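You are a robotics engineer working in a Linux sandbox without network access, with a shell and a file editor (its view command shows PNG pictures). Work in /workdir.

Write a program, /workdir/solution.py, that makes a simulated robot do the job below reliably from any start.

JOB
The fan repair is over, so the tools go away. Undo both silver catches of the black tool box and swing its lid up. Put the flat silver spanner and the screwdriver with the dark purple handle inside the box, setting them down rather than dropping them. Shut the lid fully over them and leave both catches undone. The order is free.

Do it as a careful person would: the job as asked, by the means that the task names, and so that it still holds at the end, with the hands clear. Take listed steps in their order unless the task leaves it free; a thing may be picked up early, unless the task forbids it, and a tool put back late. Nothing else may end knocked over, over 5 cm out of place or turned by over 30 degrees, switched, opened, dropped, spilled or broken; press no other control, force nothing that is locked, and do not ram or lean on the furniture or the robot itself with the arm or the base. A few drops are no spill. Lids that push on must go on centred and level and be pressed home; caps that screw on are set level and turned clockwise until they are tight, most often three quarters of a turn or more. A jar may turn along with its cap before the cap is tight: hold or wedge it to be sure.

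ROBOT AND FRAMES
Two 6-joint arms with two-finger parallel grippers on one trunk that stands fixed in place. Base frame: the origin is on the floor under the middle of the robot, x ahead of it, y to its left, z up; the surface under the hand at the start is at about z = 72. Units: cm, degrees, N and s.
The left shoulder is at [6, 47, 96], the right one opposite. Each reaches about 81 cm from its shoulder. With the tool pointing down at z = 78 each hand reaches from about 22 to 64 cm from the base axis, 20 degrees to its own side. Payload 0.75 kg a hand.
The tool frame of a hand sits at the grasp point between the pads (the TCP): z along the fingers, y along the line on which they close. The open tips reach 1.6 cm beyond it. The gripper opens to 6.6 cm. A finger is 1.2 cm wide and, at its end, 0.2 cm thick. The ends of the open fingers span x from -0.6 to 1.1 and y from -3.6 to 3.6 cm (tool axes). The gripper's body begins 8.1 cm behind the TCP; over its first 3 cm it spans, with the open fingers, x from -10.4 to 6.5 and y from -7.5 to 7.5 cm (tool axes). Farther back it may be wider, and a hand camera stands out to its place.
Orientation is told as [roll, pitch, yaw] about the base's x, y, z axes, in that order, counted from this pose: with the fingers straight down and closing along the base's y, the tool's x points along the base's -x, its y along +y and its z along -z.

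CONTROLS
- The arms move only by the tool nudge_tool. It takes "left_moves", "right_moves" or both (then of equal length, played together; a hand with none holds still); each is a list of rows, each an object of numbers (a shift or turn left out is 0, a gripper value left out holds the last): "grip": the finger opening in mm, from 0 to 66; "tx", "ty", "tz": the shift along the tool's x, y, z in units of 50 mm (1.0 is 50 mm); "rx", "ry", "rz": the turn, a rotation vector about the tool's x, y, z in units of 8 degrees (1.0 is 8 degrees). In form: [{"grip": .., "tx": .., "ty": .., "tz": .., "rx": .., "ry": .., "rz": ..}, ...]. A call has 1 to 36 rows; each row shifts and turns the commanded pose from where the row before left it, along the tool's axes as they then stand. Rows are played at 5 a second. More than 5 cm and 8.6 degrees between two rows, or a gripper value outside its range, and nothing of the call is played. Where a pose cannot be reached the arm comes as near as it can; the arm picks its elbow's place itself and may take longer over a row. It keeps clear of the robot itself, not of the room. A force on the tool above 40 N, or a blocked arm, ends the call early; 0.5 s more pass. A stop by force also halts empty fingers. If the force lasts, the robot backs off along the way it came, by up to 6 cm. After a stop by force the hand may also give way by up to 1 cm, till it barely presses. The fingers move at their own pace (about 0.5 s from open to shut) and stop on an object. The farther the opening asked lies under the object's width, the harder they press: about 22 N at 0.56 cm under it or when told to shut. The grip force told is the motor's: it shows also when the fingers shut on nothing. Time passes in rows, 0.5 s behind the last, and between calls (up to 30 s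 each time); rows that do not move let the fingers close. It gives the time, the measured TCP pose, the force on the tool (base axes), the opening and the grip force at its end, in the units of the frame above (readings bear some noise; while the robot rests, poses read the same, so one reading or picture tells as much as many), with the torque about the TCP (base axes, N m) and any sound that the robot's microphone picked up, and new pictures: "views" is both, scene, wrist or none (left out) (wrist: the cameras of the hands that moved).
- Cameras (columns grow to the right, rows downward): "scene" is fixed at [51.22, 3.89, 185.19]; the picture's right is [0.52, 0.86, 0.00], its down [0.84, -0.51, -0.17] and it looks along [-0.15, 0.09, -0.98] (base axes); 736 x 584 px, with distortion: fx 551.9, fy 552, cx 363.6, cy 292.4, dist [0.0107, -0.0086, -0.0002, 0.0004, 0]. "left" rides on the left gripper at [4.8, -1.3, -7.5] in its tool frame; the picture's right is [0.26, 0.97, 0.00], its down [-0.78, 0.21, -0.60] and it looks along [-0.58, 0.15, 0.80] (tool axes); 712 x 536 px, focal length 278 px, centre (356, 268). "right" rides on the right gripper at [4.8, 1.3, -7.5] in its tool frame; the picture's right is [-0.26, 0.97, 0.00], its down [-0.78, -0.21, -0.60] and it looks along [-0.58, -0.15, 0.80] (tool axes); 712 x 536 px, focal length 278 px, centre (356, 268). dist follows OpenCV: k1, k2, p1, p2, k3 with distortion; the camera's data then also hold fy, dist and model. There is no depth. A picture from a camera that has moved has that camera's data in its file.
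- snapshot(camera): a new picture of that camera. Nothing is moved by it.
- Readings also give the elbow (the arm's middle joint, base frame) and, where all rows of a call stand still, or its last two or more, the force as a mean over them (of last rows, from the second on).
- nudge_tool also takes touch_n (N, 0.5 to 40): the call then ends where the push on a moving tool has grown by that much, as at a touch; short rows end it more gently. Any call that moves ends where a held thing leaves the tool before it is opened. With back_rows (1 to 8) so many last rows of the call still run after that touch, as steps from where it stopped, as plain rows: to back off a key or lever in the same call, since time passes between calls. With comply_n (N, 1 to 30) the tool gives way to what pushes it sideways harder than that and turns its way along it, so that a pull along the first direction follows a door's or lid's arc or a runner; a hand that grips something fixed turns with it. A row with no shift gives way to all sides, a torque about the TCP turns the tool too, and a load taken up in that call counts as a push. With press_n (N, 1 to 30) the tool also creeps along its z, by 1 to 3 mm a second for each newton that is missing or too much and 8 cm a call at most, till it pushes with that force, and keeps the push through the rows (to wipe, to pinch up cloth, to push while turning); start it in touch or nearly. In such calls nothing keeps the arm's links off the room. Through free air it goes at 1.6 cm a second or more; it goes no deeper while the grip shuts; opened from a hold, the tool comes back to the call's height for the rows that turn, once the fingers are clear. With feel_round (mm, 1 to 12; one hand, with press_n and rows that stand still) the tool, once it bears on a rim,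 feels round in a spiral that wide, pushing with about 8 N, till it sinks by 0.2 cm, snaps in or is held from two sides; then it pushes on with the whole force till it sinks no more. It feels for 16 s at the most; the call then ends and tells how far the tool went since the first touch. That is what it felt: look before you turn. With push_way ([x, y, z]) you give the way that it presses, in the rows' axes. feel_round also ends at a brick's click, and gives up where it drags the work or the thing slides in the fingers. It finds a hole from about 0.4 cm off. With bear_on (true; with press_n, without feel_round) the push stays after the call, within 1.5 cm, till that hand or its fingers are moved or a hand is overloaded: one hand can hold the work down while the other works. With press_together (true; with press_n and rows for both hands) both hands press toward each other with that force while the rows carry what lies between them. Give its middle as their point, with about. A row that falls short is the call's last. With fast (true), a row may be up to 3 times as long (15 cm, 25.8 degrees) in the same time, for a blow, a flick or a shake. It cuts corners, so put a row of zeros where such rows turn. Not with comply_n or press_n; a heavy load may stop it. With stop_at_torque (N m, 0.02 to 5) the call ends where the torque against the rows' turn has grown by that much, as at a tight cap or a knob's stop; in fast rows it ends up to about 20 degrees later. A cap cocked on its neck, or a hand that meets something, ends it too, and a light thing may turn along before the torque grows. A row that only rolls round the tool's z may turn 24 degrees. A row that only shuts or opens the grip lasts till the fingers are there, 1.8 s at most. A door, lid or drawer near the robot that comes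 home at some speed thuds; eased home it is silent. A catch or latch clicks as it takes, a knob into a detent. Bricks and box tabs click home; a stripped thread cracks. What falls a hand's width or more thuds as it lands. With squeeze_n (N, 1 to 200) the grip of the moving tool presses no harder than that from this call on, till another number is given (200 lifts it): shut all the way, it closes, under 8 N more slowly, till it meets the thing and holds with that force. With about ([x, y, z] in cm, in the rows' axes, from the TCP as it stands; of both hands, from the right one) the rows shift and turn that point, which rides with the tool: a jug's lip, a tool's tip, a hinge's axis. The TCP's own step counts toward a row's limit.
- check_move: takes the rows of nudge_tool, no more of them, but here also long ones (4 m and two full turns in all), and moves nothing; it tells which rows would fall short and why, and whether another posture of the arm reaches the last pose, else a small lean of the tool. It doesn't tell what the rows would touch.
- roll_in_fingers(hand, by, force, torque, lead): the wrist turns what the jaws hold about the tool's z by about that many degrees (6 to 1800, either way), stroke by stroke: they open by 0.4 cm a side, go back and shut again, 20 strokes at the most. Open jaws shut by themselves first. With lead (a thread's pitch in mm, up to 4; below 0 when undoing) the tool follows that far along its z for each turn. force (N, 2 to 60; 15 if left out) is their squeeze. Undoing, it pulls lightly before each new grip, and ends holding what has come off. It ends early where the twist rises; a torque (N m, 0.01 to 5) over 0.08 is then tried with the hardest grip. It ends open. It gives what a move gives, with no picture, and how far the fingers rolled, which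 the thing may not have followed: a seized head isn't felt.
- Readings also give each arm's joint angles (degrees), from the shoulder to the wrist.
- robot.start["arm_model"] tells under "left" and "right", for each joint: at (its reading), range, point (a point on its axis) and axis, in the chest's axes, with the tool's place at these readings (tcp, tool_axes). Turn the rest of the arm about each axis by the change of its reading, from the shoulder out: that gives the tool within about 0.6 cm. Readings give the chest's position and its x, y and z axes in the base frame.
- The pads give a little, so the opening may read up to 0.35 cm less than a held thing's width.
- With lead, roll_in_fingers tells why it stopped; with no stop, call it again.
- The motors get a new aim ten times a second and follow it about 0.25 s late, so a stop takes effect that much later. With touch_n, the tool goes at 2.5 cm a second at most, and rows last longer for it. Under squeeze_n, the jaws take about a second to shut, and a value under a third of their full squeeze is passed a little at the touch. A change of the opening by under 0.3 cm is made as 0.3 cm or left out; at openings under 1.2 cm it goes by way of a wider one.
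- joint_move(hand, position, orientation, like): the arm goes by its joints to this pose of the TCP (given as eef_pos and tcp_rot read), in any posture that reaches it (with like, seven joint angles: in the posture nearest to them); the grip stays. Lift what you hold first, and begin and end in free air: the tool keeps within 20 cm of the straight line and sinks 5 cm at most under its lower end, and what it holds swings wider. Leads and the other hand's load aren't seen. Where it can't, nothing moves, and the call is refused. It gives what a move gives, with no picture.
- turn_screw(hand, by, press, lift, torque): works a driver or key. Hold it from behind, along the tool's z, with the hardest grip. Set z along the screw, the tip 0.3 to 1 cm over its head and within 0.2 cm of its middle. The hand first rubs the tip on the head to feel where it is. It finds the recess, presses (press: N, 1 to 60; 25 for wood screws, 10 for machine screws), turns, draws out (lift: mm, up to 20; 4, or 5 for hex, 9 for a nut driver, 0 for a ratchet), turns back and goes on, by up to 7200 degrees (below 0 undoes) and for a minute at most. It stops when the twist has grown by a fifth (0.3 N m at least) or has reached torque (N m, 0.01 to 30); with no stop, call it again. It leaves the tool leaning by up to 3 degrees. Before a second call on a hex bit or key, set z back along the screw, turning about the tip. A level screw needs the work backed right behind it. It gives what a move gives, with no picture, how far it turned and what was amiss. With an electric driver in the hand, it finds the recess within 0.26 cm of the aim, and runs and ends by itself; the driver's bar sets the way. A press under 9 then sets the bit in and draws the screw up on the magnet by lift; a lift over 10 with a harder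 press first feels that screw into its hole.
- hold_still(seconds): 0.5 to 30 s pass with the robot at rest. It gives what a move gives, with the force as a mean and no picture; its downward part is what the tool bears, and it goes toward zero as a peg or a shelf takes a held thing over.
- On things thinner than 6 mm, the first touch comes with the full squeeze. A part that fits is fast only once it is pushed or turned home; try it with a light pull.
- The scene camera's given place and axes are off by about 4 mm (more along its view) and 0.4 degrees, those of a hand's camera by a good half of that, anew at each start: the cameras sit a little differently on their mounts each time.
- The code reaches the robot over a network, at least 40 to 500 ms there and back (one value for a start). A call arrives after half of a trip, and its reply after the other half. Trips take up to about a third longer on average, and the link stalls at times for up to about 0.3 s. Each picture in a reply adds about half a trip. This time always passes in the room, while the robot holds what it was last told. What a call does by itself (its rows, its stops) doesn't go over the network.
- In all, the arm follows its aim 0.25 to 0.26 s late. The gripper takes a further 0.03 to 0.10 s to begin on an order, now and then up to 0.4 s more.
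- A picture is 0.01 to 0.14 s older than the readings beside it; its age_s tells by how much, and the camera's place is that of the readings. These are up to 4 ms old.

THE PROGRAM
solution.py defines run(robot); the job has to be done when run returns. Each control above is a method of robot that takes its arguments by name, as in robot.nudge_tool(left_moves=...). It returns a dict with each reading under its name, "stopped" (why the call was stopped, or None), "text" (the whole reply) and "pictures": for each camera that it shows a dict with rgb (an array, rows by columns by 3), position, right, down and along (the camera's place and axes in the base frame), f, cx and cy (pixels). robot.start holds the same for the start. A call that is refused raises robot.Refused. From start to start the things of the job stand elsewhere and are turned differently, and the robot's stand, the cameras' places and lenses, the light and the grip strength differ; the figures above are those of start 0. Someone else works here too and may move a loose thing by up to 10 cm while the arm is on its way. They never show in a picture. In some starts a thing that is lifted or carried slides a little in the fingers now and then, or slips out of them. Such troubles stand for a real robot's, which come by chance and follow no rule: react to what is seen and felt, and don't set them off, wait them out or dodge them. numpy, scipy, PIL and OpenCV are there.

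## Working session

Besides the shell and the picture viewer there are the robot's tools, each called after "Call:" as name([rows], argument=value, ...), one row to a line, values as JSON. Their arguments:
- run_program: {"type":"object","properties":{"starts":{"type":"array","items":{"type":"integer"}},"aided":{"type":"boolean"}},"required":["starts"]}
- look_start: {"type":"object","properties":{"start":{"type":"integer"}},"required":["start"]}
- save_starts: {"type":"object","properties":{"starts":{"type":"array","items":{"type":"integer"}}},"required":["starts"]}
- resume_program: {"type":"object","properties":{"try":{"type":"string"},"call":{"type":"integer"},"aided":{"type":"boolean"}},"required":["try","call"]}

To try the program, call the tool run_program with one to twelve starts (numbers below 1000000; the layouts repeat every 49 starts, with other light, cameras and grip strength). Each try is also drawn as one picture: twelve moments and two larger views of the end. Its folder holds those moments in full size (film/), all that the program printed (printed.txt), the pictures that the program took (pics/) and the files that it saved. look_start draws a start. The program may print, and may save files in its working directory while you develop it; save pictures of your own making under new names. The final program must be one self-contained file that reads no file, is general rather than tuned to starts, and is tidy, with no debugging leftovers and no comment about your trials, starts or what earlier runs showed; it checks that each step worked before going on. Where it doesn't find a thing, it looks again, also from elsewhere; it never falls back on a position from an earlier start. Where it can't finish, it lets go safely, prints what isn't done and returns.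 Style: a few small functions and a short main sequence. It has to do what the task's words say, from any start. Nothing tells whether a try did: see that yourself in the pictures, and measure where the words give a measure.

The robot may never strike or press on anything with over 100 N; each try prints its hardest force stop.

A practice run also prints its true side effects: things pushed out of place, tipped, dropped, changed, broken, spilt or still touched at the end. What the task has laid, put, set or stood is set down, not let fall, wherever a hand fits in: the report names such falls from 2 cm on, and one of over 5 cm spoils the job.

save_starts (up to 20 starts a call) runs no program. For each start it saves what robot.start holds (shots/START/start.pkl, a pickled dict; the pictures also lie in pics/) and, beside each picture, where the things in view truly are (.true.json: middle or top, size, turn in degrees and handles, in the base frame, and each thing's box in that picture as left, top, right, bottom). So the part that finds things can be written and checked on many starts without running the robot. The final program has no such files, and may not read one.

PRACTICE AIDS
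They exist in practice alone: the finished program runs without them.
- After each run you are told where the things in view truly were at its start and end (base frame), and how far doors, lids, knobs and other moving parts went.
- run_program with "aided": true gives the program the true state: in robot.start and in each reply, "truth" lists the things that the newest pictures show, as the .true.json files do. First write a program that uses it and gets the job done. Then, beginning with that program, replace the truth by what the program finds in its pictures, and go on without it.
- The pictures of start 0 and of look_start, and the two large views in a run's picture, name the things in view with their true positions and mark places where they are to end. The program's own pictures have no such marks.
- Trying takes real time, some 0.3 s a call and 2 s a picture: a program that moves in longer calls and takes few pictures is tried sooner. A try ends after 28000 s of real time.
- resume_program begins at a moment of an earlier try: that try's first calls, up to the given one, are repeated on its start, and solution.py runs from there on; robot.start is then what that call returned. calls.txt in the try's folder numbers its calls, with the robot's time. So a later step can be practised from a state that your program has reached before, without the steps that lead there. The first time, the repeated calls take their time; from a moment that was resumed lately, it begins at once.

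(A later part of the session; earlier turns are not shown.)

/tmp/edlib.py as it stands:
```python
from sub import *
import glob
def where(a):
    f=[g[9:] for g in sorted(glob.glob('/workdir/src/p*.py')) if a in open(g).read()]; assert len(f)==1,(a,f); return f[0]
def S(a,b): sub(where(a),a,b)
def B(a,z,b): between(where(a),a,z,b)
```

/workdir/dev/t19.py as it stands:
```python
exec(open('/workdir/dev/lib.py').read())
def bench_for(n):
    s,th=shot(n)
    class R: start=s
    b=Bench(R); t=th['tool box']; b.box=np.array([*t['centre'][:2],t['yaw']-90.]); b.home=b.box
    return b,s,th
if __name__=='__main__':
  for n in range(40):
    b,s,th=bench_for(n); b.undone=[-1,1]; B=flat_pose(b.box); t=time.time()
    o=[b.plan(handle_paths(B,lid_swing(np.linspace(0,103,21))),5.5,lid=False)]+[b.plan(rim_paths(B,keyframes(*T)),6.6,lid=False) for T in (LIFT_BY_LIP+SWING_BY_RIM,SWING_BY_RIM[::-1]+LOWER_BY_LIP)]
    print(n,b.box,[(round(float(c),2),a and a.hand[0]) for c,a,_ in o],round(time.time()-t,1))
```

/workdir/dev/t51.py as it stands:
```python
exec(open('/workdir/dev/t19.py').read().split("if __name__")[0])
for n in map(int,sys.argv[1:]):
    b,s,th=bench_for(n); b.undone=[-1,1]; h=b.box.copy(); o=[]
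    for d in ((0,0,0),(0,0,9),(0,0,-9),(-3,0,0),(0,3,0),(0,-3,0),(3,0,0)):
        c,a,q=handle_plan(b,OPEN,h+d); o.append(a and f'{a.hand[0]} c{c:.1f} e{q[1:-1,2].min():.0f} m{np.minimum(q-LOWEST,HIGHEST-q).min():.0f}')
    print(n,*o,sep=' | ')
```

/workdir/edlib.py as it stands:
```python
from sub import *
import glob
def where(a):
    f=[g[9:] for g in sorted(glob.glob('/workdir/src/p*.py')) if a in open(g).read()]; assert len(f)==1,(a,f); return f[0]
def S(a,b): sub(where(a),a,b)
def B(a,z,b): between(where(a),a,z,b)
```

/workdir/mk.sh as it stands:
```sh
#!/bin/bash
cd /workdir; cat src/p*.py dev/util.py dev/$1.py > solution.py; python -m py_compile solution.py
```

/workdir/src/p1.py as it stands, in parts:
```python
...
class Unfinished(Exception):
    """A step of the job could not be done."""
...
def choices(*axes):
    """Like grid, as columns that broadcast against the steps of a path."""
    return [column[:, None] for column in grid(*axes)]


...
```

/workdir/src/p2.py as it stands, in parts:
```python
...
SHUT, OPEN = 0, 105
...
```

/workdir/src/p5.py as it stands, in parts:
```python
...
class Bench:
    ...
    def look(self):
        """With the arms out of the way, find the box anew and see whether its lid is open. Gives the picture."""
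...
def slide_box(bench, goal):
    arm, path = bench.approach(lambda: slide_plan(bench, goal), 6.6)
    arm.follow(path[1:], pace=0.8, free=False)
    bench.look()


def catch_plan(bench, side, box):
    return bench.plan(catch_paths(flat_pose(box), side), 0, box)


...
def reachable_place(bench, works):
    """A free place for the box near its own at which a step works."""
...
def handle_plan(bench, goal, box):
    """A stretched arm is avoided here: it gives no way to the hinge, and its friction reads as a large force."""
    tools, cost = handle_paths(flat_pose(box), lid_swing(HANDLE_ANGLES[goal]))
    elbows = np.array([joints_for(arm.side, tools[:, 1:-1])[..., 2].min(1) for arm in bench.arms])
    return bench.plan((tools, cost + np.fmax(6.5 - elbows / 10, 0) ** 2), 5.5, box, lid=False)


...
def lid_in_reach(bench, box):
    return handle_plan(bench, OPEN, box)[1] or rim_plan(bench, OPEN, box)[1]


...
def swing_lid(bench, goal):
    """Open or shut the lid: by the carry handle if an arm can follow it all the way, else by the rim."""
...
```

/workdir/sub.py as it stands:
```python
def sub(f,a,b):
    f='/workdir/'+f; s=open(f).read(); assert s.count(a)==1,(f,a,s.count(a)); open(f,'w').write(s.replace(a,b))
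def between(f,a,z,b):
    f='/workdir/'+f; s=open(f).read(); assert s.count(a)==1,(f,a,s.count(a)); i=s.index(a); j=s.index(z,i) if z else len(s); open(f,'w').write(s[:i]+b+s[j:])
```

View /workdir/runs/046_start55/film.png

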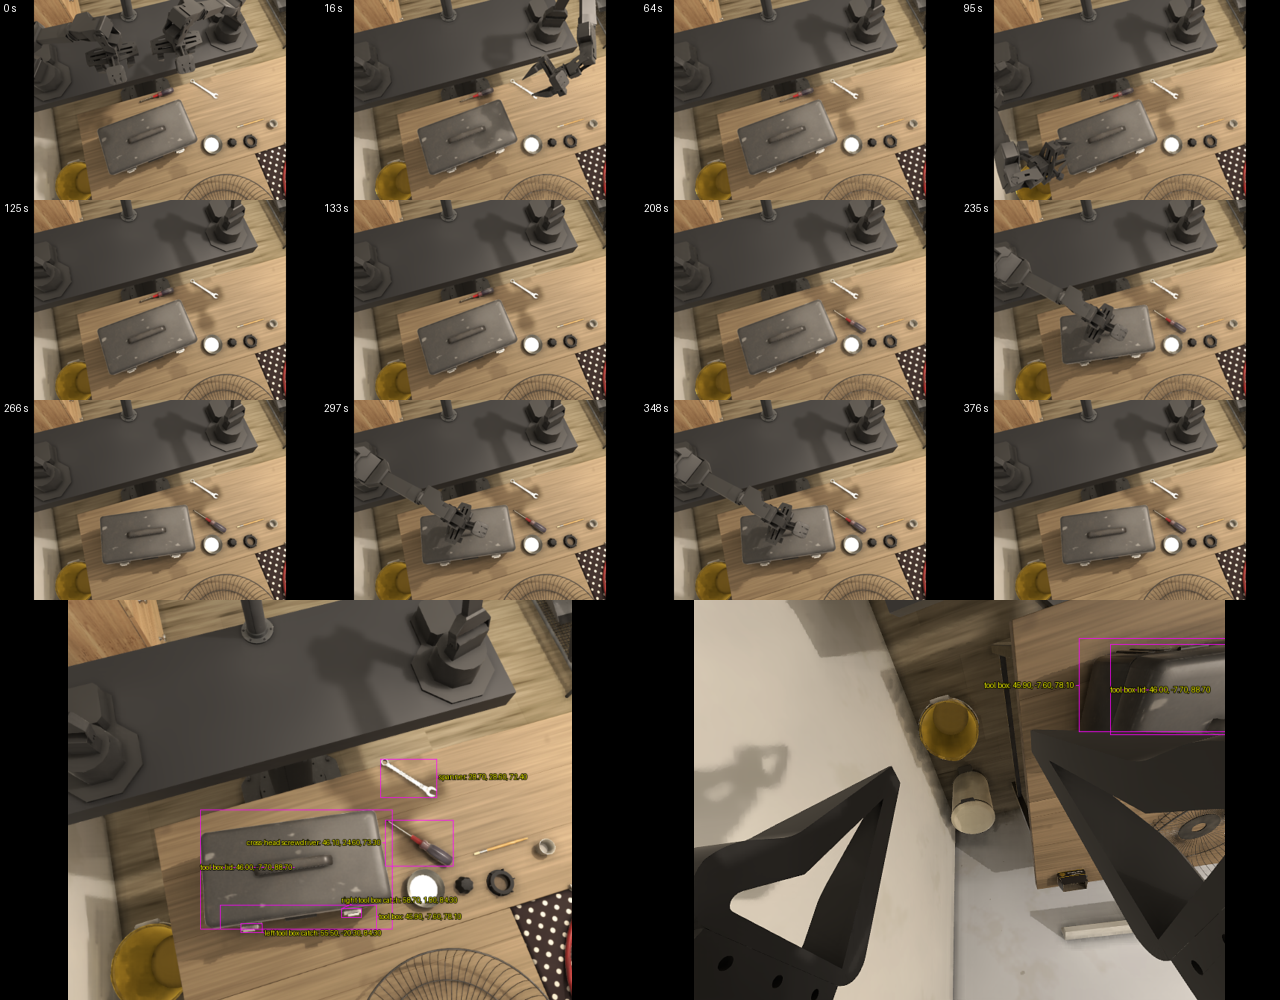

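```bash
cd /workdir; cat > /tmp/ed.py <<'E'
from edlib import *
S('''def undo_catch(bench, side):
    for _ in range(6):
        if not catch_plan(bench, side, bench.box)[1]:
            slide_box(bench, reachable_place(bench, lambda box: catch_plan(bench, side, box)[1]))
            continue
''','''def bring_in_reach(bench, works):
    """Slide the box until a step works. The jaws have play, so what the box falls short by is added to the aim."""
    extra = np.zeros(3)
    for _ in range(6):
        if works(bench.box):
            return
        goal = reachable_place(bench, works)
        slide_box(bench, goal + extra)
        extra += 0.7 * np.clip(goal - bench.box, (-1.5, -1.5, -8), (1.5, 1.5, 8))
    raise Unfinished("the tool box could not be slid within reach")


def undo_catch(bench, side):
    for _ in range(5):
        bring_in_reach(bench, lambda box: catch_plan(bench, side, box)[1])
''')
B('''def swing_lid(bench, goal):''',None,'''def swing_lid(bench, goal):
    """Open or shut the lid: by the carry handle if an arm can follow it all the way, else by the rim."""
    bench.look()
    for _ in range(5):
        if bench.lid != goal:
            if goal == OPEN:
                bring_in_reach(bench, lambda box: lid_in_reach(bench, box))
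            swing = swing_by_handle if handle_plan(bench, goal, bench.box)[1] else swing_by_rim
            swing(bench, goal)
            bench.lid = goal
            bench.look()
    if bench.lid != goal:
        raise Unfinished("the lid did not follow")


''')
S('''choices(np.arange(-50, 51, 10), [0, 10, 20], [-4, 0, 4], [90, -90])''','''choices(range(-50, 51, 5), range(0, 21, 5), range(-4, 5, 2), [90, -90])''')
E
PYTHONPATH=/workdir python /tmp/ed.py; time python dev/t51.py 6 12 16 20 24 26 29 0 1 2 3 7 8 32 34 38;  for s in 69 70 84; do echo "#### $s"; grep -v "undo_catch\|swing_\|saved\|come_down" runs/046_start$s/trace.txt | cut -c1-170 | sed -n '/clear the tools/,$p'; done
```

```text
6 | r c5.1 e57 m3 | l c3.6 e59 m5 | r c3.6 e64 m2 | l c4.3 e60 m1 | l c4.7 e59 m2 | r c5.1 e60 m3 | r c6.7 e49 m3
12 | l c3.9 e64 m3 | l c3.2 e65 m3 | r c3.8 e65 m3 | l c4.1 e67 m1 | l c3.8 e60 m4 | l c4.6 e55 m3 | l c5.5 e53 m3
16 | l c3.4 e65 m5 | l c2.8 e64 m6 | l c4.9 e55 m4 | l c3.7 e68 m1 | l c3.3 e60 m4 | l c3.4 e63 m4 | l c4.0 e54 m7
20 | r c1.9 e86 m11 | r c2.3 e96 m7 | r c2.3 e76 m9 | r c2.8 e92 m7 | r c2.0 e76 m11 | r c1.9 e94 m12 | r c1.6 e83 m15
24 | r c4.1 e64 m2 | l c3.8 e65 m1 | r c3.8 e70 m2 | l c5.5 e54 m0 | r c3.9 e62 m2 | r c4.3 e61 m0 | r c4.2 e58 m5
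26 | r c3.7 e60 m2 | r c5.5 e58 m1 | r c2.8 e62 m3 | r c4.6 e60 m0 | r c3.8 e59 m1 | r c3.4 e59 m4 | r c3.7 e62 m3
29 | r c3.7 e65 m4 | l c4.1 e61 m4 | r c2.9 e66 m5 | r c3.8 e61 m3 | r c4.0 e57 m4 | r c3.5 e61 m5 | r c4.8 e55 m5
0 | None | None | None | None | None | None | None
1 | None | None | None | None | None | None | None
2 | None | None | None | None | None | None | None
3 | None | None | None | None | None | None | None
7 | None | None | None | None | None | None | None
8 | None | None | None | None | None | None | None
32 | None | None | None | None | None | None | None
34 | None | None | None | None | None | None | None
38 | None | None | None | None | None | None | None
#### 69
== clear the tools out of the way [ 42.03 -26.22 -54.88]
== undo the catches [ 42.03 -26.21 -54.93]
 find spa None [ 55.6 -44.5  39. ] 0.63
 wait spa r [  0 180] 0 -> [ 51.2 -21.   72.4] -9 0 7s
 find scr None [ 57.2 -49.3  39. ] 0.78
 wait scr r [0 0] 0 -> [ 48.1 -24.4  72.4] -114 0 6s
 look [ 41.65 -26.23 -55.32] 105 [0.73, 0.7]
== open the lid [ 41.65 -26.23 -55.32]
 find spa None [ 55.6 -44.5  39. ] 0.73
 next spa r [-10   0] 0 -> [ 40.5 -27.2  72.4] -85 0 8s
 find spa r [ 55.  -45.3 219. ] 1.03
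   take_up r 517.5 err [-0.1 -0.  -0.1] gap 3.27 ner [55.9, -44.9, 72.4] 41.0 t1 ver [58.4, -49.5, 73.3] 40.0 t30  
   take_up r 519.0 err [-0.1  0.  -0. ] gap 1.25 ner [55.8, -44.9, 72.4] 41.0 t1 ver [58.4, -49.5, 73.3] 40.0 t30  
   set_down r 534.8 err [-0. -0.  0.] gap 3.27 ner [40.9, -27.1, 72.8] 97.0 t1 ver [58.4, -49.5, 73.3] 40.0 t30  
 find spa r [ 40.4 -25.2  93. ] 1.04
 find scr None [ 57.2 -49.3  39. ] 0.76
 next scr r [10  0] 0 -> [ 44.4 -22.2  72.4] 19 10 6s
 find scr r [ 57.6 -49.7  39. ] 1.25
   take_up r 568.6 err [ 0.2 -0.   0.1] gap 4.4 ner [40.9, -27.1, 72.8] 97.0 t1 ver [58.4, -49.5, 73.3] 40.0 t30  
   take_up r 570.2 err [0.1 0.1 0. ] gap 2.67 ner [40.9, -27.1, 72.8] 97.0 t1 ver [58.4, -49.7, 73.4] 40.0 t20  
   set_down r 587.6 err [0.2 0.4 0.1] gap 4.38 ner [41.3, -27.5, 72.8] 96.0 t1 ver [45.6, -22.5, 74.0] 19.0 t30  
 find scr r [ 45.  -22.6  15. ] 1.22
== put the tools in [ 41.77 -26.34 -55.15]
 look [ 41.66 -26.35 -54.59] 0 [0.85, 0.32]
== shut the lid [ 41.66 -26.35 -54.6 ]
Both tools are in the box, the lid is shut and the catches are undone.
#### 70
== clear the tools out of the way [ 56.05  -0.07 180.11]
== undo the catches [ 56.05  -0.08 180.14]
 find spa None [ 38.8  35.9 351. ] 0.79
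 wait spa l [  0 180] 0 -> [56.   5.9 72.4] -149 20 2s
 find scr None [ 29.6  17.6 267. ] 0.61
 wait scr l [0 0] -5 -> [56.   5.9 72.4] -119 20 2s
 look [ 56.24  -0.62 181.2 ] 105 [0.6, 0.97]
== open the lid [ 56.24  -0.62 181.2 ]
 find spa None [ 38.3  36.  171. ] 0.79
 next spa l [  0 180] 0 -> [36.  2. 72.] 100 0 5s
 find spa l [ 38.6  36.2 171. ] 1.21
   take_up l 259.6 err [ 0.  -0.  -0.1] gap 3.31 ner [38.6, 36.3, 72.4] -8.0 t1 ver [29.3, 17.4, 73.5] -92.0 t0  
   take_up l 260.9 err [ 0.1 -0.  -0. ] gap 1.25 ner [38.6, 36.1, 72.4] -7.0 t1 ver [29.3, 17.4, 73.5] -92.0 t0  
   set_down l 276.4 err [ 0.5 -0.1  0. ] gap 3.24 ner [36.3, 1.0, 72.4] -79.0 t1 ver [29.3, 17.4, 73.5] -92.0 t0  
 find spa l [ 36.2   0.8 279. ] 0.95
 find spa None [ 36.3   1.2 102. ] 0.62
 next spa r [-20   0] 0 -> [56.4 -8.1 72.4] 106 -10 5s
 find spa r [ 36.1   0.7 279. ] 1.29
   take_up r 312.8 err [0.2 0.2 0.3] gap 3.26 ner [36.3, 1.0, 72.4] -79.0 t1 ver [29.3, 17.4, 73.5] -92.0 t0  
   take_up r 315.4 err [0.  0.1 0.2] gap 0.0 ner [36.6, 1.1, 72.4] -79.0 t1 ver [29.3, 17.4, 73.5] -92.0 t0  
 find spa None [ 36.6   1.3 102. ] 0.6
 next spa r [-10   0] 0 -> [56.4 -9.6 72.4] 106 -10 5s
 find spa r [ 36.3   1.  279. ] 1.28
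   take_up r 345.9 err [0.2 0.2 0.1] gap 3.34 ner [36.6, 1.1, 72.4] -79.0 t1 ver [29.3, 17.4, 73.5] -92.0 t0  
   take_up r 348.5 err [-0. -0. -0.] gap 1.25 ner [36.6, 1.1, 72.4] -79.0 t2 ver [29.3, 17.4, 73.5] -92.0 t0  
   set_down r 364.5 err [0.3 0.4 0.2] gap 3.22 ner [56.7, -9.4, 72.8] -72.0 t1 ver [29.3, 17.4, 73.5] -92.0 t0  
 find spa r [ 56.6 -10.1 285. ] 0.98
 find scr None [ 29.6  17.6 267. ] 0.59
 next scr l [ 10 180] 0 -> [36.  2. 72.] 80 0 10s
 find scr l [ 29.7  18.1 267. ] 0.95
   take_up l 400.1 err [-0.   0.  -0.1] gap 4.39 ner [56.7, -9.4, 72.8] -72.0 t1 ver [29.3, 17.4, 73.5] -92.0 t0  
   take_up l 401.4 err [-0.  -0.1 -0. ] gap 2.47 ner [56.7, -9.4, 72.8] -72.0 t1 ver [29.4, 17.3, 73.6] -93.0 t1  
   set_down l 419.9 err [ 0.1 -0.2  0.1] gap 4.39 ner [56.7, -9.4, 72.8] -72.0 t1 ver [36.5, 1.9, 73.3] 78.0 t30  
 find scr l [36.2  1.7 78. ] 1.51
 find scr None [36.6  1.5 75. ] 0.81
 next scr r [-10   0] -15 -> [55.3 -6.7 72.4] 106 -10 9s
 find scr r [36.4  1.8 81. ] 1.06
   take_up r 457.8 err [0.2 0.1 0.2] gap 4.39 ner [56.7, -9.4, 72.8] -72.0 t1 ver [36.5, 1.9, 73.3] 78.0 t30  
   take_up r 460.4 err [-0.  0.  0.] gap 2.5 ner [56.7, -9.4, 72.8] -72.0 t1 ver [36.7, 1.8, 73.3] 80.0 t41  
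   set_down r 475.9 err [0.3 0.  0.1] gap 4.39 ner [56.7, -9.4, 72.8] -72.0 t1 ver [56.4, -6.5, 74.2] 102.0 t33  
 find scr r [ 56.3  -6.4 102. ] 0.94
== put the tools in [ 56.19  -0.62 181.11]
== shut the lid [ 56.12  -0.59 181.11]
Both tools are in the box, the lid is shut and the catches are undone.
#### 84
== clear the tools out of the way [ 52.09 -14.47 179.27]
== undo the catches [ 52.08 -14.47 179.2 ]
 find spa None [34.  27.2 45. ] 0.72
 wait spa l [20  0] 0 -> [36. 12. 72.] 40 0 22s
 find scr None [ 33. -24. 282.] 0.85
 wait scr r [-10 180] 15 -> [ 52.1 -11.5  72.4] 89 0 4s
 look [ 51.73 -14.6  179.72] 105 [0.71, 0.98]
== open the lid [ 51.73 -14.6  179.72]
 find spa None [34.  27.2 45. ] 0.73
 next spa l [-20   0] 0 -> [34. 10. 72.] -120 0 19s
 find spa l [33.9 27.4 45. ] 0.86
   take_up l 347.9 err [ 0.2 -0.2  0. ] gap 3.3 ner [33.4, 27.1, 72.4] 45.0 t1 ver [32.6, -24.3, 73.3] -80.0 t30  
   take_up l 350.3 err [ 0.1 -0.1  0. ] gap 1.26 ner [33.6, 26.9, 72.4] 45.0 t1 ver [32.6, -24.3, 73.3] -80.0 t30  
   set_down l 369.7 err [ 0.2 -0.3  0.1] gap 3.31 ner [34.3, 9.7, 72.4] -119.0 t1 ver [32.6, -24.3, 73.3] -80.0 t30  
 find spa l [34.2  9.3 60. ] 0.54
 find spa None [34.5  9.8 60. ] 0.61
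 next spa r [ 20 180] 0 -> [ 51.7 -13.1  72.4] -30 10 5s
 find spa r [ 34.2   9.7 240. ] 1.21
   take_up r 405.5 err [0.2 0.3 0.4] gap 3.35 ner [40.2, 12.5, 72.4] -121.0 t1 ver [32.6, -24.3, 73.3] -80.0 t30  
   take_up r 407.9 err [ 0.1 -0.1  0. ] gap 0.0 ner [40.2, 12.5, 72.4] -121.0 t1 ver [32.6, -24.3, 73.3] -80.0 t30  
 find spa None [40.5 12.8 57. ] 0.57
 next spa l [-20   0] 0 -> [34. 10. 72.] -120 0 19s
 find spa l [40.4 12.6 60. ] 0.58
   take_up l 454.5 err [ 0.1 -0.2  0.1] gap 3.3 ner [40.2, 12.5, 72.4] -121.0 t1 ver [32.6, -24.3, 73.3] -80.0 t30  
   take_up l 456.9 err [-0.1 -0.  -0. ] gap 1.26 ner [40.3, 12.3, 72.4] -120.0 t1 ver [32.6, -24.3, 73.3] -80.0 t30  
   set_down l 470.9 err [ 0.2 -0.2  0.1] gap 3.26 ner [34.3, 9.7, 72.4] -119.0 t1 ver [32.6, -24.3, 73.3] -80.0 t30  
 find spa l [34.2  9.3 60. ] 0.55
 find spa None [34.5  9.8 60. ] 0.62
 next spa r [ 20 180] 0 -> [ 51.7 -13.1  72.4] -30 10 6s
 find spa r [ 34.2   9.7 240. ] 1.23
   take_up r 507.2 err [ 0.   0.1 -0.1] gap 3.33 ner [34.3, 9.7, 72.4] -119.0 t1 ver [32.6, -24.3, 73.3] -80.0 t30  
   take_up r 508.4 err [-0.   0.1 -0.1] gap 1.25 ner [34.1, 9.8, 72.4] -119.0 t1 ver [32.6, -24.3, 73.3] -80.0 t30  
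   set_down r 525.5 err [0.2 0.2 0. ] gap 3.25 ner [52.2, -12.6, 72.8] -29.0 t1 ver [32.6, -24.3, 73.3] -80.0 t30  
 find spa r [ 51.8 -12.5 150. ] 0.76
 find scr None [ 32.7 -24.1 282. ] 0.77
 next scr r [  0 180] 0 -> [ 53.7 -20.6  72.4] -90 10 5s
 find scr r [ 32.5 -24.1 279. ] 1.62
   take_up r 557.9 err [-0.  -0.1 -0.1] gap 4.45 ner [52.2, -12.6, 72.8] -29.0 t1 ver [32.6, -24.3, 73.3] -80.0 t30  
   take_up r 559.6 err [0.  0.1 0.1] gap 2.68 ner [52.2, -12.6, 72.8] -29.0 t1 ver [32.7, -24.1, 73.4] -80.0 t30  
   set_down r 576.9 err [ 0.2 -0.1  0. ] gap 4.37 ner [52.2, -12.6, 72.8] -29.0 t1 ver [54.1, -20.7, 73.6] -90.0 t28  
 find scr r [ 54.2 -20.4 267. ] 1.22
== put the tools in [ 51.74 -14.61 179.71]
== shut the lid [ 51.69 -14.62 179.95]
Both tools are in the box, the lid is shut and the catches are undone.
real	0m5.918s
user	0m6.468s
sys	0m0.564s
```

```bash
cd /workdir; ./mk.sh e20
```

```text
(no output)
```

Call:
run_program(starts=[55,104,110,114,122,75,127,118,51,81], aided=true)

```text
start 55: the program ran to its end; ended at 660 s after 186 calls; force stops 0; side effects: none; picture: runs/047_start55/film.png
truly, at the start (base frame, cm): left tool box catch middle [58.8, -18.1, 84.3], turned to 0.0 degrees (shut 0.0, open 100.0); right tool box catch middle [57.1, 4.2, 84.3], turned to 0.0 degrees (shut 0.0, open 100.0); tool box lid middle [46.8, -7.8, 88.7], turned to -0.0 degrees (shut 0.0, open 105.0); spanner middle [28.7, 28.6, 72.4], turned 39.0 degrees; tool box middle [46.7, -7.8, 78.1], turned 94.0 degrees; cross-head screwdriver middle [25.4, 2.3, 73.5], turned -85.0 degrees
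truly, at the end (base frame, cm): left tool box catch middle [60.4, -16.2, 81.4], turned to 100.0 degrees (shut 0.0, open 100.0); right tool box catch middle [56.0, 5.8, 81.4], turned to 100.0 degrees (shut 0.0, open 100.0); tool box lid middle [46.0, -7.6, 88.7], turned to -0.0 degrees (shut 0.0, open 105.0); spanner middle [43.0, 0.7, 72.8], turned 102.0 degrees; tool box middle [45.9, -7.7, 78.1], turned 101.0 degrees; cross-head screwdriver middle [42.4, -2.4, 74.2], turned -93.0 degrees
truly, parts that move: left tool box catch turns from 0 (shut) to 100 (open) degrees: 0 at the start, 0 to 100 on the way, 100 at the end; right tool box catch turns from 0 (shut) to 100 (open) degrees: 0 at the start, 0 to 100 on the way, 100 at the end; tool box lid turns from 0 (shut) to 105 (open) degrees: -0 at the start, -0 to 105 on the way, -0 at the end; rim ring clip turns from 0 (shut) to 80 (open) degrees: 80 at the start, 80 to 80 on the way, 80 at the end
Both tools are in the box, the lid is shut and the catches are undone.

start 104: the program ran to its end; ended at 588 s after 179 calls; force stops 0; side effects: none; picture: runs/047_start104/film.png
truly, at the start (base frame, cm): left tool box catch middle [58.8, -18.1, 84.3], turned to 0.0 degrees (shut 0.0, open 100.0); right tool box catch middle [57.1, 4.2, 84.3], turned to 0.0 degrees (shut 0.0, open 100.0); tool box lid middle [46.8, -7.8, 88.7], turned to -0.0 degrees (shut 0.0, open 105.0); spanner middle [28.7, 28.6, 72.4], turned 39.0 degrees; tool box middle [46.7, -7.8, 78.1], turned 94.0 degrees; cross-head screwdriver middle [25.4, 2.3, 73.5], turned -85.0 degrees
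truly, at the end (base frame, cm): left tool box catch middle [60.3, -15.9, 81.4], turned to 100.0 degrees (shut 0.0, open 100.0); right tool box catch middle [56.5, 6.2, 81.4], turned to 100.0 degrees (shut 0.0, open 100.0); tool box lid middle [46.1, -6.9, 88.7], turned to -0.0 degrees (shut 0.0, open 105.0); spanner middle [43.4, 1.6, 72.8], turned 100.0 degrees; tool box middle [46.1, -7.0, 78.1], turned 100.0 degrees; cross-head screwdriver middle [43.7, -2.3, 74.5], turned -94.0 degrees
truly, parts that move: left tool box catch turns from 0 (shut) to 100 (open) degrees: 0 at the start, 0 to 100 on the way, 100 at the end; right tool box catch turns from 0 (shut) to 100 (open) degrees: 0 at the start, 0 to 100 on the way, 100 at the end; tool box lid turns from 0 (shut) to 105 (open) degrees: -0 at the start, -0 to 105 on the way, -0 at the end; rim ring clip turns from 0 (shut) to 80 (open) degrees: 80 at the start, 80 to 80 on the way, 80 at the end
Both tools are in the box, the lid is shut and the catches are undone.

start 110: the program ran to its end; ended at 866 s after 267 calls; force stops 2, the hardest at 49 N; side effects: none; picture: runs/047_start110/film.png
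truly, at the start (base frame, cm): left tool box catch middle [58.0, -15.2, 84.3], turned to 0.0 degrees (shut 0.0, open 100.0); right tool box catch middle [55.7, 7.1, 84.3], turned to 0.0 degrees (shut 0.0, open 100.0); tool box lid middle [45.7, -5.2, 88.7], turned to -0.0 degrees (shut 0.0, open 105.0); spanner middle [25.7, 26.4, 72.4], turned -95.0 degrees; tool box middle [45.6, -5.2, 78.1], turned 96.0 degrees; cross-head screwdriver middle [27.4, 3.9, 73.5], turned 107.0 degrees
truly, at the end (base frame, cm): left tool box catch middle [59.8, -12.9, 81.4], turned to 100.0 degrees (shut 0.0, open 100.0); right tool box catch middle [54.5, 8.8, 81.4], turned to 100.0 degrees (shut 0.0, open 100.0); tool box lid middle [45.1, -5.0, 88.7], turned to -0.0 degrees (shut 0.0, open 105.0); spanner middle [41.2, 3.3, 72.8], turned -58.0 degrees; tool box middle [45.0, -5.0, 78.1], turned 104.0 degrees; cross-head screwdriver middle [44.1, -0.3, 74.3], turned -46.0 degrees
truly, parts that move: left tool box catch turns from 0 (shut) to 100 (open) degrees: 0 at the start, 0 to 100 on the way, 100 at the end; right tool box catch turns from 0 (shut) to 100 (open) degrees: 0 at the start, 0 to 100 on the way, 100 at the end; tool box lid turns from 0 (shut) to 105 (open) degrees: -0 at the start, -0 to 105 on the way, -0 at the end; rim ring clip turns from 0 (shut) to 80 (open) degrees: 80 at the start, 80 to 80 on the way, 80 at the end
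Both tools are in the box, the lid is shut and the catches are undone.

start 114: the program ran to its end; ended at 566 s after 164 calls; force stops 0; side effects: none; picture: runs/047_start114/film.png
truly, at the start (base frame, cm): left tool box catch middle [60.7, -10.9, 84.3], turned to 0.0 degrees (shut 0.0, open 100.0); right tool box catch middle [56.5, 11.1, 84.3], turned to 0.0 degrees (shut 0.0, open 100.0); tool box lid middle [47.6, -2.0, 88.7], turned to -0.0 degrees (shut 0.0, open 105.0); spanner middle [28.7, 36.6, 72.4], turned -128.0 degrees; tool box middle [47.5, -2.0, 78.1], turned 101.0 degrees; cross-head screwdriver middle [28.1, 12.4, 73.5], turned 85.0 degrees
truly, at the end (base frame, cm): left tool box catch middle [61.5, -8.3, 81.4], turned to 100.0 degrees (shut 0.0, open 100.0); right tool box catch middle [54.4, 13.0, 81.4], turned to 100.0 degrees (shut 0.0, open 100.0); tool box lid middle [46.1, -1.6, 88.7], turned to -0.0 degrees (shut 0.0, open 105.0); spanner middle [46.5, -3.5, 72.8], turned -11.0 degrees; tool box middle [46.0, -1.6, 78.1], turned 108.0 degrees; cross-head screwdriver middle [42.8, 3.5, 73.6], turned 109.0 degrees
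truly, parts that move: left tool box catch turns from 0 (shut) to 100 (open) degrees: 0 at the start, 0 to 100 on the way, 100 at the end; right tool box catch turns from 0 (shut) to 100 (open) degrees: 0 at the start, 0 to 100 on the way, 100 at the end; tool box lid turns from 0 (shut) to 105 (open) degrees: -0 at the start, -0 to 105 on the way, -0 at the end; right table drawer slides from 0 (shut) to 300 (open) mm: 0 at the start, 0 to 0 on the way, 0 at the end; rim ring clip turns from 0 (shut) to 80 (open) degrees: 80 at the start, 80 to 80 on the way, 80 at the end
Both tools are in the box, the lid is shut and the catches are undone.

start 122: the program ran to its end; ended at 717 s after 223 calls; force stops 0; side effects: none; picture: runs/047_start122/film.png
truly, at the start (base frame, cm): left tool box catch middle [56.0, -15.8, 84.3], turned to 0.0 degrees (shut 0.0, open 100.0); right tool box catch middle [56.0, 6.6, 84.3], turned to 0.0 degrees (shut 0.0, open 100.0); tool box lid middle [44.8, -4.5, 88.7], turned to -0.0 degrees (shut 0.0, open 105.0); spanner middle [36.5, 30.4, 72.4], turned -79.0 degrees; tool box middle [44.7, -4.5, 78.1], turned 90.0 degrees; cross-head screwdriver middle [21.6, -7.4, 73.5], turned -93.0 degrees
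truly, at the end (base frame, cm): left tool box catch middle [57.8, -16.9, 81.4], turned to 100.0 degrees (shut 0.0, open 100.0); right tool box catch middle [59.1, 5.4, 81.4], turned to 100.0 degrees (shut 0.0, open 100.0); tool box lid middle [46.0, -5.0, 88.7], turned to -0.0 degrees (shut 0.0, open 105.0); spanner middle [45.3, 4.0, 72.8], turned 87.0 degrees; tool box middle [45.9, -5.0, 78.1], turned 87.0 degrees; cross-head screwdriver middle [47.3, -0.1, 73.6], turned -91.0 degrees
truly, parts that move: left tool box catch turns from 0 (shut) to 100 (open) degrees: 0 at the start, 0 to 100 on the way, 100 at the end; right tool box catch turns from 0 (shut) to 100 (open) degrees: 0 at the start, 0 to 100 on the way, 100 at the end; tool box lid turns from 0 (shut) to 105 (open) degrees: -0 at the start, -0 to 105 on the way, -0 at the end; rim ring clip turns from 0 (shut) to 80 (open) degrees: 80 at the start, 80 to 80 on the way, 80 at the end
Both tools are in the box, the lid is shut and the catches are undone.

start 75: the program ran to its end; ended at 811 s after 222 calls; force stops 0; side effects: none; picture: runs/047_start75/film.png
truly, at the start (base frame, cm): left tool box catch middle [59.1, -31.1, 84.3], turned to 0.0 degrees (shut 0.0, open 100.0); right tool box catch middle [60.7, -8.7, 84.3], turned to 0.0 degrees (shut 0.0, open 100.0); tool box lid middle [48.7, -19.1, 88.7], turned to -0.0 degrees (shut 0.0, open 105.0); spanner middle [41.3, 23.0, 72.4], turned -147.0 degrees; tool box middle [48.6, -19.1, 78.1], turned 86.0 degrees; cross-head screwdriver middle [26.7, -14.8, 73.5], turned 67.0 degrees
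truly, at the end (base frame, cm): left tool box catch middle [59.6, -32.0, 81.4], turned to 100.0 degrees (shut 0.0, open 100.0); right tool box catch middle [63.1, -9.9, 81.4], turned to 100.0 degrees (shut 0.0, open 100.0); tool box lid middle [49.0, -19.0, 88.7], turned to -0.0 degrees (shut 0.0, open 105.0); spanner middle [48.8, -21.3, 74.4], turned 159.0 degrees; tool box middle [49.0, -19.0, 78.1], turned 81.0 degrees
truly, parts that move: left tool box catch turns from 0 (shut) to 100 (open) degrees: 0 at the start, 0 to 100 on the way, 100 at the end; right tool box catch turns from 0 (shut) to 100 (open) degrees: 0 at the start, 0 to 100 on the way, 100 at the end; tool box lid turns from 0 (shut) to 105 (open) degrees: -0 at the start, -0 to 105 on the way, -0 at the end; rim ring clip turns from 0 (shut) to 80 (open) degrees: 80 at the start, 80 to 80 on the way, 80 at the end; left table drawer slides from 0 (shut) to 300 (open) mm: 0 at the start, 0 to 0 on the way, 0 at the end; right table drawer slides from 0 (shut) to 300 (open) mm: 0 at the start, 0 to 0 on the way, 0 at the end
Both tools are in the box, the lid is shut and the catches are undone.

start 127: the program ran to its end; ended at 556 s after 169 calls; force stops 0; side effects: none; picture: runs/047_start127/film.png
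truly, at the start (base frame, cm): left tool box catch middle [56.3, -8.5, 84.3], turned to 0.0 degrees (shut 0.0, open 100.0); right tool box catch middle [59.8, 13.6, 84.3], turned to 0.0 degrees (shut 0.0, open 100.0); tool box lid middle [47.0, 4.3, 88.7], turned to -0.0 degrees (shut 0.0, open 105.0); spanner middle [43.5, 42.4, 72.4], turned 103.0 degrees; tool box middle [46.9, 4.3, 78.1], turned 81.0 degrees; cross-head screwdriver middle [25.0, 17.6, 73.5], turned 86.0 degrees
truly, at the end (base frame, cm): left tool box catch middle [58.5, -8.1, 81.4], turned to 100.0 degrees (shut 0.0, open 100.0); right tool box catch middle [60.0, 14.3, 81.4], turned to 100.0 degrees (shut 0.0, open 100.0); tool box lid middle [46.8, 3.9, 88.7], turned to -0.0 degrees (shut 0.0, open 105.0); spanner middle [47.2, 13.2, 72.8], turned -79.0 degrees; tool box middle [46.8, 3.9, 78.1], turned 86.0 degrees; cross-head screwdriver middle [44.1, 8.8, 73.7], turned -118.0 degrees
truly, parts that move: left tool box catch turns from 0 (shut) to 100 (open) degrees: 0 at the start, 0 to 100 on the way, 100 at the end; right tool box catch turns from 0 (shut) to 100 (open) degrees: 0 at the start, 0 to 100 on the way, 100 at the end; tool box lid turns from 0 (shut) to 105 (open) degrees: -0 at the start, -0 to 105 on the way, -0 at the end; rim ring clip turns from 0 (shut) to 80 (open) degrees: 80 at the start, 80 to 80 on the way, 80 at the end
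Both tools are in the box, the lid is shut and the catches are undone.

start 118: the program ran to its end; ended at 786 s after 240 calls; force stops 0; side effects: none; picture: runs/047_start118/film.png
truly, at the start (base frame, cm): left tool box catch middle [40.0, -42.2, 84.3], turned to 0.0 degrees (shut 0.0, open 100.0); right tool box catch middle [58.2, -29.1, 84.3], turned to 0.0 degrees (shut 0.0, open 100.0); tool box lid middle [42.6, -26.5, 88.7], turned to -0.0 degrees (shut 0.0, open 105.0); spanner middle [63.1, 18.9, 72.4], turned -83.0 degrees; tool box middle [42.6, -26.5, 78.1], turned 36.0 degrees; cross-head screwdriver middle [30.4, -5.6, 73.5], turned -146.0 degrees
truly, at the end (base frame, cm): left tool box catch middle [40.4, -43.6, 81.4], turned to 100.0 degrees (shut 0.0, open 100.0); right tool box catch middle [59.3, -31.6, 81.4], turned to 100.0 degrees (shut 0.0, open 100.0); tool box lid middle [43.2, -27.1, 88.7], turned to -0.0 degrees (shut 0.0, open 105.0); spanner middle [41.4, -23.1, 72.8], turned 4.0 degrees; tool box middle [43.1, -27.0, 78.1], turned 32.0 degrees; cross-head screwdriver middle [49.3, -22.8, 74.2], turned 34.0 degrees
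truly, parts that move: left tool box catch turns from 0 (shut) to 100 (open) degrees: 0 at the start, 0 to 100 on the way, 100 at the end; right tool box catch turns from 0 (shut) to 100 (open) degrees: 0 at the start, 0 to 100 on the way, 100 at the end; tool box lid turns from 0 (shut) to 105 (open) degrees: -0 at the start, -0 to 105 on the way, -0 at the end
Both tools are in the box, the lid is shut and the catches are undone.

start 51: the program ran to its end; ended at 778 s after 229 calls; force stops 0; side effects: none; picture: runs/047_start51/film.png
truly, at the start (base frame, cm): left tool box catch middle [34.6, 6.2, 84.3], turned to 0.0 degrees (shut 0.0, open 100.0); right tool box catch middle [34.6, -16.2, 84.3], turned to 0.0 degrees (shut 0.0, open 100.0); tool box lid middle [45.8, -5.0, 88.7], turned to -0.0 degrees (shut 0.0, open 105.0); spanner middle [29.5, 29.8, 72.4], turned 149.0 degrees; tool box middle [45.9, -5.0, 78.1], turned -90.0 degrees; cross-head screwdriver middle [31.7, 2.9, 73.5], turned -89.0 degrees
truly, at the end (base frame, cm): left tool box catch middle [34.2, 6.7, 81.4], turned to 100.0 degrees (shut 0.0, open 100.0); right tool box catch middle [34.5, -15.7, 81.4], turned to 100.0 degrees (shut 0.0, open 100.0); tool box lid middle [46.8, -4.3, 88.7], turned to -0.0 degrees (shut 0.0, open 105.0); tool box middle [46.9, -4.3, 78.1], turned -89.0 degrees; cross-head screwdriver middle [49.2, -9.8, 73.7], turned -89.0 degrees
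truly, parts that move: left tool box catch turns from 0 (shut) to 100 (open) degrees: 0 at the start, 0 to 100 on the way, 100 at the end; right tool box catch turns from 0 (shut) to 100 (open) degrees: 0 at the start, 0 to 100 on the way, 100 at the end; tool box lid turns from 0 (shut) to 105 (open) degrees: -0 at the start, -0 to 105 on the way, -0 at the end; rim ring clip turns from 0 (shut) to 80 (open) degrees: 80 at the start, 80 to 80 on the way, 80 at the end
Both tools are in the box, the lid is shut and the catches are undone.

start 81: the program ran to its end; ended at 404 s after 121 calls; force stops 0; side effects: none; picture: runs/047_start81/film.png
truly, at the start (base frame, cm): left tool box catch middle [35.4, 10.4, 84.3], turned to 0.0 degrees (shut 0.0, open 100.0); right tool box catch middle [40.1, -11.5, 84.3], turned to 0.0 degrees (shut 0.0, open 100.0); tool box lid middle [48.7, 1.8, 88.7], turned to -0.0 degrees (shut 0.0, open 105.0); spanner middle [35.0, 55.1, 72.4], turned -113.0 degrees; tool box middle [48.8, 1.8, 78.1], turned -78.0 degrees; cross-head screwdriver middle [26.5, 27.9, 73.5], turned 68.0 degrees
truly, at the end (base frame, cm): left tool box catch middle [34.1, 10.8, 81.4], turned to 100.0 degrees (shut 0.0, open 100.0); right tool box catch middle [38.5, -11.2, 81.4], turned to 100.0 degrees (shut 0.0, open 100.0); tool box lid middle [48.5, 2.3, 88.7], turned to -0.0 degrees (shut 0.0, open 105.0); spanner middle [52.9, 1.4, 72.8], turned -107.0 degrees; tool box middle [48.6, 2.3, 78.1], turned -79.0 degrees; cross-head screwdriver middle [49.9, -4.4, 73.7], turned -82.0 degrees
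truly, parts that move: left tool box catch turns from 0 (shut) to 100 (open) degrees: 0 at the start, 0 to 100 on the way, 100 at the end; right tool box catch turns from 0 (shut) to 100 (open) degrees: 0 at the start, 0 to 100 on the way, 100 at the end; tool box lid turns from 0 (shut) to 105 (open) degrees: -0 at the start, -0 to 105 on the way, -0 at the end; right table drawer slides from 0 (shut) to 300 (open) mm: 0 at the start, 0 to 0 on the way, 0 at the end; left table drawer slides from 0 (shut) to 300 (open) mm: 0 at the start, 0 to 0 on the way, 0 at the end; rim ring clip turns from 0 (shut) to 80 (open) degrees: 80 at the start, 80 to 80 on the way, 80 at the end
Both tools are in the box, the lid is shut and the catches are undone.
```

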